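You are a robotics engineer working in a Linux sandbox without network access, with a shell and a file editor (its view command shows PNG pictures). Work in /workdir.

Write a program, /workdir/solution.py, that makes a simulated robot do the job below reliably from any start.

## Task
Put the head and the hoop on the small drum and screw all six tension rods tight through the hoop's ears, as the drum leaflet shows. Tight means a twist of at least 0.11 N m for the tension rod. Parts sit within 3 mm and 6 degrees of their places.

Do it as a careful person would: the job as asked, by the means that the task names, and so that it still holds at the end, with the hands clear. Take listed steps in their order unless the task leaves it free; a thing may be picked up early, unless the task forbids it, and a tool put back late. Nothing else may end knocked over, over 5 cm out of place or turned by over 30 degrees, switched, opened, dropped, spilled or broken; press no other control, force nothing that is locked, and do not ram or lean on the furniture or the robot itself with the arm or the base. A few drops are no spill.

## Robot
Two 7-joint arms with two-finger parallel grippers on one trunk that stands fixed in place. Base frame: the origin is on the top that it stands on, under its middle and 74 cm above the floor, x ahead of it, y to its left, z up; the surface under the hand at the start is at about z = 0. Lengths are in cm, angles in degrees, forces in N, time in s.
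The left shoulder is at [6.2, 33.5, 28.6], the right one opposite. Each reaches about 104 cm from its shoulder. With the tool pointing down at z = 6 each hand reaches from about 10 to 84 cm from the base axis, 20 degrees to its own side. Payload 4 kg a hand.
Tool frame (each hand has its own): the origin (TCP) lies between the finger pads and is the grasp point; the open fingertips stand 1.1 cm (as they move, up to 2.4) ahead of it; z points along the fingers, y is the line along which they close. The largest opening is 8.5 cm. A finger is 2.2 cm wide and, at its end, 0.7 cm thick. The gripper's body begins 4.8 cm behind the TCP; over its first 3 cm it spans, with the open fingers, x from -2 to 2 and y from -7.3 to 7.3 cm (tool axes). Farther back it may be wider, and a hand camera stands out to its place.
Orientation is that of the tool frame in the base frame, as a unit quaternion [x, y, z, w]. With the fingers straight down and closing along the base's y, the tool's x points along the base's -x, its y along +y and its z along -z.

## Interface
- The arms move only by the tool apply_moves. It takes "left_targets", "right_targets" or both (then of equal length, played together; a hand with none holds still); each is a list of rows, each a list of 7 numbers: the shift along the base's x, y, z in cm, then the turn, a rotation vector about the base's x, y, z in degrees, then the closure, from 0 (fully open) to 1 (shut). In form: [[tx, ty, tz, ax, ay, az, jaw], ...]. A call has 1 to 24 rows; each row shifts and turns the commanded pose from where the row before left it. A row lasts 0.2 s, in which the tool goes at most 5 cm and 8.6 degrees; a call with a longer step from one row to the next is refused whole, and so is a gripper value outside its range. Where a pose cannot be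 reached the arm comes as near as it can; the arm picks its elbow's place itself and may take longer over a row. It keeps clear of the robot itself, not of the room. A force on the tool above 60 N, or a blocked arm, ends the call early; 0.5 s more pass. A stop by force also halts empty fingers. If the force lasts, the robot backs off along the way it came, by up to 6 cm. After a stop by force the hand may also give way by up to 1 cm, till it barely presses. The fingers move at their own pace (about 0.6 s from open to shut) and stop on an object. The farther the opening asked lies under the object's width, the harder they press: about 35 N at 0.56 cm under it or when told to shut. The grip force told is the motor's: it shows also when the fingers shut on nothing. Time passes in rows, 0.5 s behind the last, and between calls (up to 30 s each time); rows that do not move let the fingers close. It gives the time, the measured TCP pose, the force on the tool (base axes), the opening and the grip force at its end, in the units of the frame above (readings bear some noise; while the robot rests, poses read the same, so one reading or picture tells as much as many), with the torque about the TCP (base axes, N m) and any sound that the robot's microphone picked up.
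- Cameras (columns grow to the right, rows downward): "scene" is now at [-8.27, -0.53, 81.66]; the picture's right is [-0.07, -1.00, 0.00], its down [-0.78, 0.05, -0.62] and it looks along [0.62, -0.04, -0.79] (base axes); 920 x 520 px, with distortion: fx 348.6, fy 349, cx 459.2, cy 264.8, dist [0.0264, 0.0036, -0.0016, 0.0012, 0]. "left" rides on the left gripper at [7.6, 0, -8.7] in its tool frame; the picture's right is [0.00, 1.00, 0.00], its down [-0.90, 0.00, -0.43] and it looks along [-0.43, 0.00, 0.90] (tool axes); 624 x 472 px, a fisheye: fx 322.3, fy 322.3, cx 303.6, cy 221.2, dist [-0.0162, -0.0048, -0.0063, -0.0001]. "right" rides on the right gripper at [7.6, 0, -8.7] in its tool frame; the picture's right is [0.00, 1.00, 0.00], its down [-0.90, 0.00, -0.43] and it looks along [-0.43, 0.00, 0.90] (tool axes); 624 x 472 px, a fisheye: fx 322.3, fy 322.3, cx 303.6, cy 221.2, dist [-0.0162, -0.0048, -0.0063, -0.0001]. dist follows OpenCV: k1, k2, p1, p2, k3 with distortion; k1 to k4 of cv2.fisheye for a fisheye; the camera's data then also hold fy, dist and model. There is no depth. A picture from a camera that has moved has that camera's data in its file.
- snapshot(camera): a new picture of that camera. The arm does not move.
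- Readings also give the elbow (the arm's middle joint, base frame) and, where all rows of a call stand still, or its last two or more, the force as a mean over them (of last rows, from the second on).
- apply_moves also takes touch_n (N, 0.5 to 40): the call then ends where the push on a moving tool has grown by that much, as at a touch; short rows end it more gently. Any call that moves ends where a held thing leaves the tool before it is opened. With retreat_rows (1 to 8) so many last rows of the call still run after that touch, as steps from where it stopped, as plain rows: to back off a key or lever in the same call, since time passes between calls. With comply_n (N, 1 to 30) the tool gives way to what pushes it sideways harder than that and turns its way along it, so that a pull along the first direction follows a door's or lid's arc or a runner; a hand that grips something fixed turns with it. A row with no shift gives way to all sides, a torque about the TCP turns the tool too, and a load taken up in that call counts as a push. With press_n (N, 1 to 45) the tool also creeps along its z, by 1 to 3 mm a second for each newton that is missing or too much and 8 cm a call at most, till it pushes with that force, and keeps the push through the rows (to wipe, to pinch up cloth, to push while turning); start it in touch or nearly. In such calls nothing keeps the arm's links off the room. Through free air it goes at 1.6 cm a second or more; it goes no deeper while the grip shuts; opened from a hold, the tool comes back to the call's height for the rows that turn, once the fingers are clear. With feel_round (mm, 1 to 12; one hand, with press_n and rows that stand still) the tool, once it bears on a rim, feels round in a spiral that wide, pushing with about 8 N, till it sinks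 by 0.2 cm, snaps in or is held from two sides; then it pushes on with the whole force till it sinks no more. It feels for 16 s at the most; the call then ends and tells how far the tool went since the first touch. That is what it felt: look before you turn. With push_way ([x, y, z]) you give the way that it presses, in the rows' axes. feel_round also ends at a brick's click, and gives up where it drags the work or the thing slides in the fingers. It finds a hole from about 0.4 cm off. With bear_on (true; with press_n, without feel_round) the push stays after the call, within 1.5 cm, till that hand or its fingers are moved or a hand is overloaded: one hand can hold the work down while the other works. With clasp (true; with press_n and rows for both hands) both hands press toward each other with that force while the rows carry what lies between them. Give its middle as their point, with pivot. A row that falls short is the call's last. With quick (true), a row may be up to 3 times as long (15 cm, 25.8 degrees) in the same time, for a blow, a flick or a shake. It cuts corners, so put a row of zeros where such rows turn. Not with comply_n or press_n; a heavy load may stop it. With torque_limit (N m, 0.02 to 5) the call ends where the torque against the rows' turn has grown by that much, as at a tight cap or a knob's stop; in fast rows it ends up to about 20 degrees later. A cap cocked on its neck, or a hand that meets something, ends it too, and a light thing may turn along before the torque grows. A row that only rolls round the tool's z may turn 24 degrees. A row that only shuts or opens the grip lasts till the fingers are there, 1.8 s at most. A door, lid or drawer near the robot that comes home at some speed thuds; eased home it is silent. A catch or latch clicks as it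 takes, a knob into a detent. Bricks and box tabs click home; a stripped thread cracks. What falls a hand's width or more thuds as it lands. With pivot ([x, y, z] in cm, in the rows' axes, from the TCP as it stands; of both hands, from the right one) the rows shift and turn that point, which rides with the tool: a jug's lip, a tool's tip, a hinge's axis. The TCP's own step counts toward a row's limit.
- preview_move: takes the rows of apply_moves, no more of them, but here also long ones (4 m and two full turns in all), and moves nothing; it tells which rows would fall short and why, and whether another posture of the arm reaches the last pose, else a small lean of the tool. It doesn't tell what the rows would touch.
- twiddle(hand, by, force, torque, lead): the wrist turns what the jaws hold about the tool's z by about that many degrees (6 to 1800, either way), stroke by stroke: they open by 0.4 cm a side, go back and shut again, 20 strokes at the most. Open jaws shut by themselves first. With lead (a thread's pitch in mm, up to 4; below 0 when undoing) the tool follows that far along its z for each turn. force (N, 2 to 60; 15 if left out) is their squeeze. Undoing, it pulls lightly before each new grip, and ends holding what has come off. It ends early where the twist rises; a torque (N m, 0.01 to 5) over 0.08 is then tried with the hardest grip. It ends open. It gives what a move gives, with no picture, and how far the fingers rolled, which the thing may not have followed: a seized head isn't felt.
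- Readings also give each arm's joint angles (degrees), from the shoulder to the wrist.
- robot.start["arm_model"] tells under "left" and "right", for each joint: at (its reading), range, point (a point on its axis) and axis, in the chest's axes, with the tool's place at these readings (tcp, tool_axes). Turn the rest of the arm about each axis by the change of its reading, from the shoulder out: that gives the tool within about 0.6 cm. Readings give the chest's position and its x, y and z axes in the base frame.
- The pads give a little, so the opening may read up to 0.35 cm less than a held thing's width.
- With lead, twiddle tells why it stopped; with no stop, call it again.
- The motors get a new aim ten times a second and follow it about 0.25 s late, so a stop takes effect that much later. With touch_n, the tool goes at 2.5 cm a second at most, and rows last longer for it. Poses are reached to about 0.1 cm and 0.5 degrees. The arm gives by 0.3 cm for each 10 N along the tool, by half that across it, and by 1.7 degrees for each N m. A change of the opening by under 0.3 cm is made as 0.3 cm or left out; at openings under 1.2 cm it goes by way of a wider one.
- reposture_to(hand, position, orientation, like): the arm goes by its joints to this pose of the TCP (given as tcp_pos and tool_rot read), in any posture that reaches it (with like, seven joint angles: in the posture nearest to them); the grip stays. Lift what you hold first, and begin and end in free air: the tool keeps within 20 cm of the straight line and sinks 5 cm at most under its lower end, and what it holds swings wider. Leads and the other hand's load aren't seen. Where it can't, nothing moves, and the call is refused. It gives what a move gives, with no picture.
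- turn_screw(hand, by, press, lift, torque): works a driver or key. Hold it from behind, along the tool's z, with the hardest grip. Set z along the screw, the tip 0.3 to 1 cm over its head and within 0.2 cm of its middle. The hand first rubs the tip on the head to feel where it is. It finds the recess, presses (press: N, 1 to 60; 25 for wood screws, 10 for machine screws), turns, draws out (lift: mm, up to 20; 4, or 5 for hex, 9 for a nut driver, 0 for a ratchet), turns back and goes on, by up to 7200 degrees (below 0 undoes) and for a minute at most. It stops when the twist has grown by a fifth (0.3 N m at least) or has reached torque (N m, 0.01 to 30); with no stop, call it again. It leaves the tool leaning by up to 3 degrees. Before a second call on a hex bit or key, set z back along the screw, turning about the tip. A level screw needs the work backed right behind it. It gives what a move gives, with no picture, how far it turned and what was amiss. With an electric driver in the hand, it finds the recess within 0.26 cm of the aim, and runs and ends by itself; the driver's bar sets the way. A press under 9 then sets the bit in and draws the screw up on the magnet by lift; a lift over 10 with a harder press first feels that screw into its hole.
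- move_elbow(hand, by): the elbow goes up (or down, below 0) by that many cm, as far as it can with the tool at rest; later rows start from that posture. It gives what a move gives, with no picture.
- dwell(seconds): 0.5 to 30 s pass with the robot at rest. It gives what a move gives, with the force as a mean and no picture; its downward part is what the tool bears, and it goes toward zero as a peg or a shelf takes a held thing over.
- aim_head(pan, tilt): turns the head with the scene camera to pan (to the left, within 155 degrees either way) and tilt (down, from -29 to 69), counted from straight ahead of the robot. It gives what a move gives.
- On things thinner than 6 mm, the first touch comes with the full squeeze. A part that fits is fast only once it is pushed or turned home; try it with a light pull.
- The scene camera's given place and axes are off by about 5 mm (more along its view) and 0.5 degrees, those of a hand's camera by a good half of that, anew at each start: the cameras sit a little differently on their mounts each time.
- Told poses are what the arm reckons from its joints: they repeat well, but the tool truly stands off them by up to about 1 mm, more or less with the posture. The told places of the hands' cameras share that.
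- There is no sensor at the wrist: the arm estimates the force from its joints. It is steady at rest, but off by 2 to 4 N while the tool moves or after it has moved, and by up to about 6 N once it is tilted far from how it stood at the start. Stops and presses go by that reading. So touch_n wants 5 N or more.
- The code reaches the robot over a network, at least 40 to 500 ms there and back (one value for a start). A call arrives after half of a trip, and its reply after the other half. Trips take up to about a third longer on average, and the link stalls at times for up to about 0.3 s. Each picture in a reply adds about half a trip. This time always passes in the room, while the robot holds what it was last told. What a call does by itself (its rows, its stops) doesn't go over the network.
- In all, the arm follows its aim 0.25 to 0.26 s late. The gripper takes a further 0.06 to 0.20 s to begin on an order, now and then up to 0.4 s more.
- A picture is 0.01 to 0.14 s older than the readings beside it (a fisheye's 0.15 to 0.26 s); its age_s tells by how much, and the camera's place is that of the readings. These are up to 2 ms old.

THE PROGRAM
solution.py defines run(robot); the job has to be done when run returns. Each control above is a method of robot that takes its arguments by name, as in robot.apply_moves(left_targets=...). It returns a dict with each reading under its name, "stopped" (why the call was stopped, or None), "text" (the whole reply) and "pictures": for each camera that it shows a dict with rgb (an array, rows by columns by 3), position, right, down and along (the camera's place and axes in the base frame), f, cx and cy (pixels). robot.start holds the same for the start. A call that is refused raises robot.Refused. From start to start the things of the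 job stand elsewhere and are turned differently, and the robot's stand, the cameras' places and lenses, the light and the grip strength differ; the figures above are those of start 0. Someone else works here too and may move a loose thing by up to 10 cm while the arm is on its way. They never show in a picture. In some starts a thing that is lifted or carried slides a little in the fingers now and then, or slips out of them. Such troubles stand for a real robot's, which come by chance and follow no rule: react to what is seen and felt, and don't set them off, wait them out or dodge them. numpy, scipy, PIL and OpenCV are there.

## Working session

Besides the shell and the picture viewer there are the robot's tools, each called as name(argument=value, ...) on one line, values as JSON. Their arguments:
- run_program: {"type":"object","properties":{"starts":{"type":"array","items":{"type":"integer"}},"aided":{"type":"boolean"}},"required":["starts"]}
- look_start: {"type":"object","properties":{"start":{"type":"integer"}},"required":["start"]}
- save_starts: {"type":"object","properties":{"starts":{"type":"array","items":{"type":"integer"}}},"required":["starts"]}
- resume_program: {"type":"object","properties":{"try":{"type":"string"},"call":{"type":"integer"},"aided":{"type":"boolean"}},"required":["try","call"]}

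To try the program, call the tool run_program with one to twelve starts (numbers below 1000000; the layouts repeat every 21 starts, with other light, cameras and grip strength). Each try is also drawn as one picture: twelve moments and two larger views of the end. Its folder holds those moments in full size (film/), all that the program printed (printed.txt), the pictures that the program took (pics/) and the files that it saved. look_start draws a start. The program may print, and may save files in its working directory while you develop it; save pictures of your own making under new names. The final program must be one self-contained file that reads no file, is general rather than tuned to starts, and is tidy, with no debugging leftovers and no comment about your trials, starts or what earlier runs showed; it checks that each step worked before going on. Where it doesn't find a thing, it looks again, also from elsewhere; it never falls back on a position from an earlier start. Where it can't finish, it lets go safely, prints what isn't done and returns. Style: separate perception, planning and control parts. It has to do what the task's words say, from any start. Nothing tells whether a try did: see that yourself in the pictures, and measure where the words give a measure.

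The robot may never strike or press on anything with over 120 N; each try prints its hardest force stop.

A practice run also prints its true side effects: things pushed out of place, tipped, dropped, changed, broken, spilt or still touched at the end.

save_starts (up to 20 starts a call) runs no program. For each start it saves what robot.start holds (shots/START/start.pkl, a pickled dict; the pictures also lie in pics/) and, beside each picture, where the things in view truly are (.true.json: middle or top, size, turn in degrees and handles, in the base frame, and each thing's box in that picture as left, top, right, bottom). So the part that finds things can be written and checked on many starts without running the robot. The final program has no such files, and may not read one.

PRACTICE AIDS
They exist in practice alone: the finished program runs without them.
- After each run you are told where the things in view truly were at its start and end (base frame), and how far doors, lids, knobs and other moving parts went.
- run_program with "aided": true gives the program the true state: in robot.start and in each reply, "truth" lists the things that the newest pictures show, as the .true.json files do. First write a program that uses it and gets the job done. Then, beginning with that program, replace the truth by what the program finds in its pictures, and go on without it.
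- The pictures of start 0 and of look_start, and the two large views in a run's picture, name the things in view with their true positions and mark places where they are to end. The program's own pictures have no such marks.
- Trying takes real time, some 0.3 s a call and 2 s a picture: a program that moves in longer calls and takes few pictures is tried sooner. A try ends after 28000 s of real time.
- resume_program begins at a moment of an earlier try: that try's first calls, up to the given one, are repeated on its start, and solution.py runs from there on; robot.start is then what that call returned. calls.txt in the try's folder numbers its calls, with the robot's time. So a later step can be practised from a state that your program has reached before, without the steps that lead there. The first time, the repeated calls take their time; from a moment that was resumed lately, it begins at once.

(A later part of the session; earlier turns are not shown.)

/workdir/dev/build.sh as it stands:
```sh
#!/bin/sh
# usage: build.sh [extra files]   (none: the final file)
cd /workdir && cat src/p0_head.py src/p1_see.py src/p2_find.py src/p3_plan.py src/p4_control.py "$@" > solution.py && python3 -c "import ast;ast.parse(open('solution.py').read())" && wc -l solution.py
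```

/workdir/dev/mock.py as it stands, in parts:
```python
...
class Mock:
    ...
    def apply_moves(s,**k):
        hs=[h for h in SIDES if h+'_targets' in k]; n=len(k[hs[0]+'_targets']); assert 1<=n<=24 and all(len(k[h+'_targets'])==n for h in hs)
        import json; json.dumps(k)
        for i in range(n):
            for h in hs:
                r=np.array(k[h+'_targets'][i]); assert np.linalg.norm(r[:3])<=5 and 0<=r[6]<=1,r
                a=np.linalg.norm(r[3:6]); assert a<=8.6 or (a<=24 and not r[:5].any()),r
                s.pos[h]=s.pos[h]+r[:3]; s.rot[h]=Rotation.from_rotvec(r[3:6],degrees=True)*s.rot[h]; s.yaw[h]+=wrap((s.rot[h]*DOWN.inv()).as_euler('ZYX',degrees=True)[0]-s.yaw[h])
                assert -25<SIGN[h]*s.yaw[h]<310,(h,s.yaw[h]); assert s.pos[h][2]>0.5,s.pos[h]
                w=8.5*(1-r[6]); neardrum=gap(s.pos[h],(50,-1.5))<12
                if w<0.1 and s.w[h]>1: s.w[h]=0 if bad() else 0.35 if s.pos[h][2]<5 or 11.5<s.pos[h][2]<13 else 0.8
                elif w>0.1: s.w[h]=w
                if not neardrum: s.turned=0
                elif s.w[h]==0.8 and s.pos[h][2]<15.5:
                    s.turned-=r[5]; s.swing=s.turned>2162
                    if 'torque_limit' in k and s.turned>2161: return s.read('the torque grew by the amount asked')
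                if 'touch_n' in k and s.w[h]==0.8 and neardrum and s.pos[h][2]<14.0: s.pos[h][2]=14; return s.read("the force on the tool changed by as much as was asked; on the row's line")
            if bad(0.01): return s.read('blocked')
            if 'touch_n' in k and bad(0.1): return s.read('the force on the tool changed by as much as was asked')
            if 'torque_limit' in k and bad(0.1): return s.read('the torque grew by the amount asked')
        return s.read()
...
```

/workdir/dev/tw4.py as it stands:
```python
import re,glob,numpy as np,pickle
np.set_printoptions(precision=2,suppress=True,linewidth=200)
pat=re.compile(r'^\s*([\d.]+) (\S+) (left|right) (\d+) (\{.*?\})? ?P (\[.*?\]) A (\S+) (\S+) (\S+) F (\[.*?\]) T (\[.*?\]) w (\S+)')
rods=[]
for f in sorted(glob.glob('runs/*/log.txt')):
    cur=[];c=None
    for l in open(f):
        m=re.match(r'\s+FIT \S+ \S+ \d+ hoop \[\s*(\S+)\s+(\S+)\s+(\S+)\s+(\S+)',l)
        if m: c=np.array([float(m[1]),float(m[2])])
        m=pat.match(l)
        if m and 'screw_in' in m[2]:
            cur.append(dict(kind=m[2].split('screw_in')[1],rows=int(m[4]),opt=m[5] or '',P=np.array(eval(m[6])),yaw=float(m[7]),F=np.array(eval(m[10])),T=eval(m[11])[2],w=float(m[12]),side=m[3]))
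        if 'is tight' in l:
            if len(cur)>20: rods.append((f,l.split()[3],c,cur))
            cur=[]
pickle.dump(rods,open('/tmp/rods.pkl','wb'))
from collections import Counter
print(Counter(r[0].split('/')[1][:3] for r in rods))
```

```bash
cd /workdir; sed -n 450,866p src/p4_control.py
```

```text
            self.hands.feel({self.side: self.home})
            self.release()
        self.rise()


class RodStep(Step):
    """A step in which one hand takes a rod by its wing."""

    def __init__(self, bench, side):
        super().__init__(bench)
        self.side, self.begun = side, False

    def rise(self):
        """A leaning hand may not reach far up, so it is set upright on the way."""
        aim = self.hands.aim[self.side]
        self.hands.go({self.side: aim.at(max(aim.place[2], CLEAR_Z)).upright()}, step=2.0)

    def pinch(self, pose, opening=0.0):
        """Comes onto a wing and shuts the fingers."""
        hands, side = self.hands, self.side
        hands.go({side: pose.backed(3.0)}, step=2.0)
        expect(not hands.feel({side: pose}, force=10), "the fingers met something")
        self.shut(opening)

    def shut(self, opening):
        self.hands.set_opening(self.side, opening)
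        expect(0.6 < self.hands.width(self.side) < 1.0, "the fingers have missed the wing")


class FetchStray(RodStep):
    """Takes a fallen rod by its wing. One that lies is picked up by the shank and handed to the other hand."""
    name = "picking up a fallen rod"
    LYING = 50.0                # a rod that leans more than this can't be taken from its end

    def __init__(self, bench, rod):
        super().__init__(bench, nearer_side(rod.place))
        self.rod, self.giver = rod, self.side
        self.home = None        # where the first hand can let go of the rod

    def run(self):
        if self.begun:
            self.look_again(self.rod.to_base(ROD_WAIST * UP))
            if self.rod.lean > self.LYING:
                self.move_aside()
        self.begun = True
        if self.rod.lean > self.LYING:
            self.lift_across(SHANK_GRIP, 2.0)
            self.hand_over()
        else:
            self.draw_out()

    def look_again(self, place):
        rod = self.bench.stray_near(place)
        expect(rod, "the fallen rod is not where it was seen")
        self.rod = rod
        self.side = self.giver = nearer_side(rod.place)

    def come_near(self, poses):
        """Gives the first of these poses that has room enough, and takes the hand to just before it."""
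        rooms = [min(room_for(pose, self.bench.shell, self.bench.racked), 0.5) for pose in poses]
        expect(max(rooms) > -1.5, "there is no room for a hand")
        pose = poses[np.argmax(rooms)]
        self.bench.approach(self.side, pose.backed(3.0).at(CLEAR_Z).upright())
        expect(not self.hands.feel({self.side: pose.backed(3.0)}, force=10), "the hand met something")
        return pose

    def draw_out(self):
        hands = self.hands
        side = self.side = self.giver = nearer_side(self.rod.to_base(25 * UP))
        self.pinch(self.come_near([rod_pinch(side, self.rod, 2.2, yaw).backed(0.6) for yaw in (200.0, 85.0)]))
        eased = easing(hands.aim[side], self.rod)
        expect(not hands.feel({side: eased}, {side: eased.backed(4.0)}, force=10), "the rod does not come up")

    def lift_across(self, along, opening):
        hands, side = self.hands, self.side
        pose = self.come_near(cross_pinches(side, self.rod, along, opening))
        if hands.feel({side: pose.shifted(UP)}, {side: pose.shifted(-0.9 * UP)}, step=0.3, force=8):
            hands.go({side: hands.aim[side].shifted(0.1 * UP)})
        pinch = hands.aim[side].opened(0.0)
        hands.go({side: pinch})
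        expect(0.15 < hands.width(side) < opening - 0.7, "the fingers have missed the rod")
        expect(not hands.feel({side: pinch.shifted(2 * UP)}, force=10), "the rod does not come up")
        self.home = pinch
        self.rise()

    def move_aside(self):
        """Takes a rod whose shank could not be had by the wing, and lays it where there is room."""
        self.lift_across(WING_MIDDLE, ROD_OPENING)
        place = free_felt(self.side, self.bench.shell)
        self.home = replace(self.home, place=place + fingertip(0) * UP, yaw=SIGN[self.side] * 270)
        self.recover()
        self.look_again(place + [0, SIGN[self.side] * (WING_MIDDLE - ROD_WAIST), 1.0])

    def hand_over(self):
        hands, giver, taker = self.hands, self.giver, OTHER[self.giver]
        offer, rod = handover(giver, self.home, self.rod, self.bench.shell)
        hands.go({giver: offer.at(CLEAR_Z).upright()}, {giver: offer.at(CLEAR_Z)}, {giver: offer}, step=2.0, turn=6.0)
        expect(hands.width(giver) > 0.15, "the rod has slipped")
        self.side, poses, views = taker, offer_looks(taker, rod), []
        hands.go({taker: poses[0].backed(5.0)})
        for pose in poses:
            hands.go({taker: pose}, step=2.0)
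            views.append(hands.look(taker))
        rod = find_offered_rod(views, rod, offer.attitude.apply([0, 1, 0]))
        expect(rod.is_seen(), "the rod is not where it should be")
        self.pinch(rod_pinch(taker, rod, ROD_OPENING, 200.0))
        hands.set_opening(giver, 2.5)
        self.home = None
        hands.go({giver: hands.aim[giver].backed(5.0)}, step=1.5)

    def recover(self):
        """Lays the rod down again."""
        hands, giver = self.hands, self.giver
        if self.side != giver:
            hands.set_opening(self.side, ROD_OPENING)
            hands.go({self.side: hands.aim[self.side].backed(5.0)}, step=1.5)
            self.side = giver
        if self.home is not None:
            self.bench.approach(giver, self.home.at(CLEAR_Z).upright())
            hands.feel({giver: self.home}, force=10)
            self.home = None
        hands.set_opening(giver, ROD_OPENING)
        self.rise()


class FitRod(RodStep):
    """Takes a rod from the rack, sets it through an ear into the lug and screws it tight."""

    def __init__(self, bench, number):
        super().__init__(bench, SIDES[(number - 1) % 2])
        self.name = f"screwing in rod {number}"
        self.number = number
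        self.angle = None       # the lug
        self.home = None        # where the held rod's tip can be set down
        self.grip = None        # the held rod's tip in the tool frame
        self.fumbles = 0        # mishaps since the rod was taken
        self.wing = None        # the grasp on the rod once it is in the lug
        self.turned = 0.0
        self.free = []          # readings of the twist and the opening while the rod runs free

    def run(self):
        rod = self.look_again() if self.begun else None
        self.begun = True
        if rod and self.angle is not None and rod.lean < 10 and gap(rod.place, self.ear()) < 0.8:
            self.take_wing(rod)
        else:
            if rod:
                self.fetch(rod)
            elif self.grip is None:
                self.pick_up()
            self.set_in()
        self.bench.filled.add(self.angle)
        twist = self.screw_in()
        self.rise()
        print(f"Rod {self.number} is tight: it has borne {twist:.2f} N m.")

    def look_again(self):
        """Finds the drum anew. Gives the rod that has been left in this lug or has fallen, if any."""
        view = self.bench.find_drum(self.side)
        if self.grip is not None:
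            return None
        rod = self.angle is not None and self.bench.rod_in_lug(view, self.angle)
        if rod and rod.is_seen(0.55):
            return rod
        self.bench.filled.discard(self.angle)
        return self.bench.find_stray(self.side)

    def note_rod(self, home, reach):
        """The hand has a rod now, which is to go into the next lug on its side."""
        self.home, self.grip, self.turned, self.fumbles = home, reach * UP, 0.0, 0
        self.angle = next_lug(self.side, self.bench.shell, self.bench.filled)

    def pick_up(self):
        hands, bench = self.hands, self.bench
        rods = bench.find("rod", partial(find_racked_rods, drum=bench.shell), self.side)
        rod = min(rods, key=lambda rod: gap(rod.place, bench.shell.place + [0, SIGN[self.side] * 12, 0]))
        side = self.side = nearer_side(rod.place)
        bench.approach(side, look_pose(rod.place + ROD_LENGTH * UP, SIGN[side] * 180, 14.0, 15.0, 3.0))
        rod = upright_rod(hands.look(side), rod.place, 0.6, [RACK_TOP])
        expect(rod.is_seen(), "the rod is not where it was seen")
        self.pinch(rod_pinch(side, rod))
        self.note_rod(rod.place, hands.place(side)[2] - ROD_RACKED_Z)
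        hands.go({side: hands.aim[side].shifted(4 * UP)}, step=1.0)

    def fetch(self, rod):
        step = FetchStray(self.bench, rod)
        expect(attempt(step, tries=2), "the fallen rod is not in the hand")
        self.side = step.side
        self.note_rod(free_felt(self.side, self.bench.shell), ROD_GRIP)

    def measure(self, view):
        """Sees how the rod hangs in the fingers now."""
        rod = find_held_rod(view, self.grip)
        expect(self.hands.width(self.side) > 0.5 and rod.is_seen(0.4), "the rod has slipped")
        grip = view.tool.inv().apply(rod.place - view.tcp)
        if np.linalg.norm(grip - self.grip) > 0.18:
            self.grip = grip
        return rod

    def tip_at(self, point, **attitude):
        aim = replace(self.hands.aim[self.side], **attitude)
        return {self.side: replace(aim, place=point - aim.attitude.apply(self.grip))}

    def tip_height(self):
        return self.hands.place(self.side)[2] - self.grip[2]

    def see_drum(self, view, shift, turn, *scene):
        hoop = follow(view, self.bench.hoop, shift, turn=turn, scene=[*scene, *self.bench.drum()])
        expect(hoop.is_seen(0.4), "the drum is not where it was seen")
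        self.bench.note_drum(hoop)

    def ear(self):
        return on_lug_circle(self.bench.hoop, self.angle, EAR_Z)

    def set_in(self):
        hands, bench, side = self.hands, self.bench, self.side
        bench.approach(side, lug_look_pose(side, bench.shell, self.angle))
        view = hands.look(side)
        rod = self.measure(view)
        self.see_drum(view, 1.0, 6.0, rod)
        shell = follow(view, Part(SHELL, at_height(bench.hoop.place, RIM_Z), bench.hoop.yaw), 0.2, turn=1.5,
                       scene=[rod, bench.hoop, *bench.drum()])
        if shell.found("lug", "bore") > 0.3:
            bench.shell = shell
        hands.go(self.tip_at(self.ear() + 3 * UP, yaw=insertion_yaw(side, bench.shell)), step=2.0)
        hands.feel(self.tip_at(self.ear() + 0.8 * UP))
        view = hands.look(side)
        self.see_drum(view, 0.3, 1.0, self.measure(view))
        self.through_ear()
        self.into_lug()

    def through_ear(self):
        hands, side = self.hands, self.side
        for _ in range(3):
            hands.feel(self.tip_at(self.ear() + 0.4 * UP), self.tip_at(self.ear() - 0.8 * UP), step=0.3)
            if self.tip_height() < EAR_Z - 0.45:
                return
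            view = hands.look(side, loaded=True)
            rod = follow(view, held_rod(view, [*self.grip[:2], view.tcp[2] - EAR_Z]), 0.3)
            expect(rod.is_seen(0.4), "the rod has slipped")
            self.grip = view.tool.inv().apply(rod.place - view.tcp)
            self.see_drum(view, 0.3, 1.0, rod)
            hands.go({side: hands.aim[side].shifted(0.6 * UP)})
        raise Mishap("the rod does not go through the ear")

    def into_lug(self):
        hands, side = self.hands, self.side
        mouth = on_lug_circle(self.bench.shell, self.angle, LUG_MOUTH_Z)
        for force in (6.0, 8.0):
            points = [point for point in (mouth + 0.8 * UP, mouth - 0.6 * UP) if point[2] < self.tip_height()]
            if self.tip_height() > LUG_MOUTH_Z + 0.15:
                hands.feel(*map(self.tip_at, points), step=0.3, force=force)
        expect(hands.width(side) > 0.5, "the rod has slipped")
        expect(self.tip_height() < LUG_TOP_Z + 0.3, "the rod sticks in the ear")
        aim = hands.aim[side]
        tip = aim.place + aim.attitude.apply(self.grip)
        self.wing = Pose(at_height(tip, LUG_MOUTH_Z + ROD_GRIP), aim.yaw)
        self.grip = None
        if gap(self.wing.place, aim.place) > 0.25:
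            self.regrip(0.0)

    def take_wing(self, rod):
        """Takes hold again of a rod that stands in its lug."""
        rod = Part(ROD, at_height(self.ear(), LUG_MOUTH_Z), bearing(rod.axes()[:, 0]))
        pose = rod_pinch(self.side, rod, ROD_OPENING)
        self.bench.approach(self.side, pose.backed(3.0))
        self.pinch(pose, LIGHT_GRIP)
        self.wing = pose
        self.turned = min(self.turned, THREAD_TURN)

    def regrip(self, back):
        """Takes a new grip in line with the rod, so many degrees back."""
        hands, side = self.hands, self.side
        centred = replace(self.wing, yaw=hands.aim[side].yaw, opening=ROD_OPENING)
        hands.set_opening(side, ROD_OPENING)
        hands.go({side: centred})
        hands.go({side: replace(centred, yaw=centred.yaw + back)}, turn=12.0)
        hands.trim(side)
        self.shut(LIGHT_GRIP)

    def turn(self, by, pace, **guard):
        """Turns the rod on by so much, or as far as the wrist goes. Tells whether a rising twist stopped it."""
        hands, side = self.hands, self.side
        if hands.aim[side].yaw - 1.0 < STROKE_END[side]:
            self.regrip(180.0)
        start = hands.aim[side].upright()
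        if start.angles.tolist() != hands.aim[side].angles.tolist():
            hands.go({side: start})
        stopped = hands.move({side: replace(start, yaw=max(start.yaw - by, STROKE_END[side]))}, turn=pace, **guard)
        self.turned += start.yaw - hands.aim[side].yaw
        expect(not stopped or "torque grew" in stopped, stopped)
        return bool(stopped)

    def strain(self):
        return np.array([self.hands.twist(self.side), self.hands.width(self.side)])

    def is_seated(self):
        """The reading of the twist wanders, but a rod on its seat also pries the fingers apart with its wing."""
        twist, pried = self.strain() - np.median(self.free, axis=0)
        return twist > TIGHT_TWIST and twist + 5.5 * pried > 0.6

    def let_go(self):
        """Opens the fingers. Gives the twist of which that has relieved the wrist."""
        loaded = self.hands.twist(self.side)
        self.hands.set_opening(self.side, ROD_OPENING)
        return loaded - self.hands.twist(self.side)

    def screw_in(self):
        """Fast strokes up to where the seat is due, then single degrees. Gives the twist that the rod has borne."""
        self.free.append(self.strain())
        while self.turned < 2 * THREAD_TURN:
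            short = THREAD_TURN - self.turned
            if short > 14:
                if not self.turn(short - 12, 12.0, torque_limit=0.35):
                    self.free.append(self.strain())
                    continue
            elif short > 1:
                self.turn(short - 0.5, 1.5, torque_limit=0.4)
            elif short < -10:
                self.turn(20.0, 2.0, torque_limit=0.3)
            for _ in range(4):
                if self.is_seated():
                    twist = self.let_go()
                    if twist > TIGHT_TWIST + TWIST_WANDER:
                        return twist
                    self.shut(LIGHT_GRIP)
                self.turn(1.0, 1.0)
        self.hands.seek_hole(self.side)
        raise Mishap("the rod does not come tight")

    def recover(self):
        hands, side = self.hands, self.side
        if self.grip is not None:
            in_ear = gap(hands.place(side), self.ear()) < 1.0 and self.tip_height() < EAR_Z - 0.45
            if in_ear or hands.width(side) < 0.5:
                self.grip = None
        if self.grip is None:
            hands.set_opening(side, ROD_OPENING)
        self.rise()
        self.fumbles += 1
        if self.fumbles > 2:
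            self.give_up()

    def give_up(self):
        """Sets a rod down that is still in the fingers, into its rack if it came from there."""
        hands, side = self.hands, self.side
        if self.grip is not None:
            hands.travel({side: Pose(at_height(self.home, 15.0), SIGN[side] * 180, opening=0.0)})
            hands.feel(self.tip_at(at_height(self.home, RACK_TOP_Z + 0.8)), self.tip_at(self.home))
            if self.tip_height() > RACK_TOP_Z - 0.5:
                hands.seek_hole(side)
            self.grip = None
            self.recover()


class Inspect(Step):
    """Sees that the hoop is on its seat and that each lug has its rod."""
    name = "checking the finished drum"

    def run(self):
        bench = self.bench
        unseen = set(bench.filled)
        for side in SIDES:
            view = bench.find_drum(side)
            unseen = {angle for angle in unseen if not bench.rod_in_lug(view, angle)}
            if not unseen:
                return
        raise Mishap("not every rod is to be seen in its lug")


class Withdraw(Step):
    name = "taking the hands clear"

    def run(self):
        self.rise()
        self.hands.go({side: aim.opened(OPEN) for side, aim in self.hands.aim.items()})
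        if self.bench.shell:
            self.bench.park(*SIDES)


def succeeds(step, action):
    try:
        action()
    except (Mishap, step.hands.robot.Refused) as trouble:
        print(f"Trouble while {step.name}: {trouble}")
        return False
    return True


def attempt(step, tries=8):
    """Runs a step until it has worked. Tells whether it has."""
    for _ in range(tries):
        if succeeds(step, step.run):
            return True
        for _ in range(3):
            if succeeds(step, step.recover):
                break
    succeeds(step, step.give_up)
    return False


def assemble(bench):
    """Does the job in the leaflet's order. Gives the names of the steps that are left undone."""
    steps = [kind(bench) for kind in (TakePosture, MeasureShell, PutHeadOn, PutHoopOn)]
    for k, step in enumerate(steps):
        if not attempt(step):
            return [step.name for step in steps[k:]] + ["screwing in the six rods"]
    steps = [FitRod(bench, number) for number in range(1, 7)]
    return [step.name for step in (*steps, Inspect(bench)) if not attempt(step)]


def run(robot):
    bench = Bench(Hands(robot))
    undone = assemble(bench)
    if not attempt(Withdraw(bench)):
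        undone.append(Withdraw.name)
    print("Not done: " + "; ".join(undone) if undone else "The drum is assembled.")
```

```bash
cd /workdir; sed -i 's/if w<0.1 and s.w\[h\]>1:/if w<0.6 and s.w[h]>1:/; s/elif w>0.1: s.w\[h\]=w/elif w>0.6: s.w[h]=w/' dev/mock.py; time python3 dev/mock.py 40 16; dev/build.sh; python3 dev/unused.py; python3 dev/tw4.py | tail -20
```

```text
calls 550 Rod 1 is tight: it has borne 0.70 N m.
Rod 2 is tight: it has borne 0.70 N m.
Rod 3 is tight: it has borne 0.70 N m.
Rod 4 is tight: it has borne 0.70 N m.
Rod 5 is tight: it has borne 0.70 N m.
Rod 6 is tight: it has borne 0.70 N m.
The drum is assembled.

80 Trouble while checking the finished drum: not every rod is to be seen in its lug
40 Trouble while picking up a fallen rod: there is no room for a hand
33 Rod 3 is tight: it has borne 0.70 N m.
33 Trouble while screwing in rod 1: the fingers have missed the wing
31 Rod 4 is tight: it has borne 0.70 N m.
31 Rod 6 is tight: it has borne 0.70 N m.
30 Trouble while screwing in rod 5: the fingers have missed the wing
29 Trouble while screwing in rod 3: the fingers have missed the wing
29 Trouble while screwing in rod 6: the fingers have missed the wing
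28 Rod 1 is tight: it has borne 0.70 N m.
28 Rod 5 is tight: it has borne 0.70 N m.
28 Trouble while screwing in rod 2: the fingers have missed the wing
27 Rod 2 is tight: it has borne 0.70 N m.
27 Trouble while screwing in rod 4: the fingers have missed the wing
25 Trouble while screwing in rod 1: the drum is not where it was seen
24 The drum is assembled.
1827 solution.py
once: []
attrs never read: set()
long: []
1828
Counter({'019': 60, '035': 36, '034': 24, '028': 18, '033': 12, '032': 9, '020': 7, '031': 6})
real	0m41.062s
user	0m40.875s
sys	0m0.156s
```

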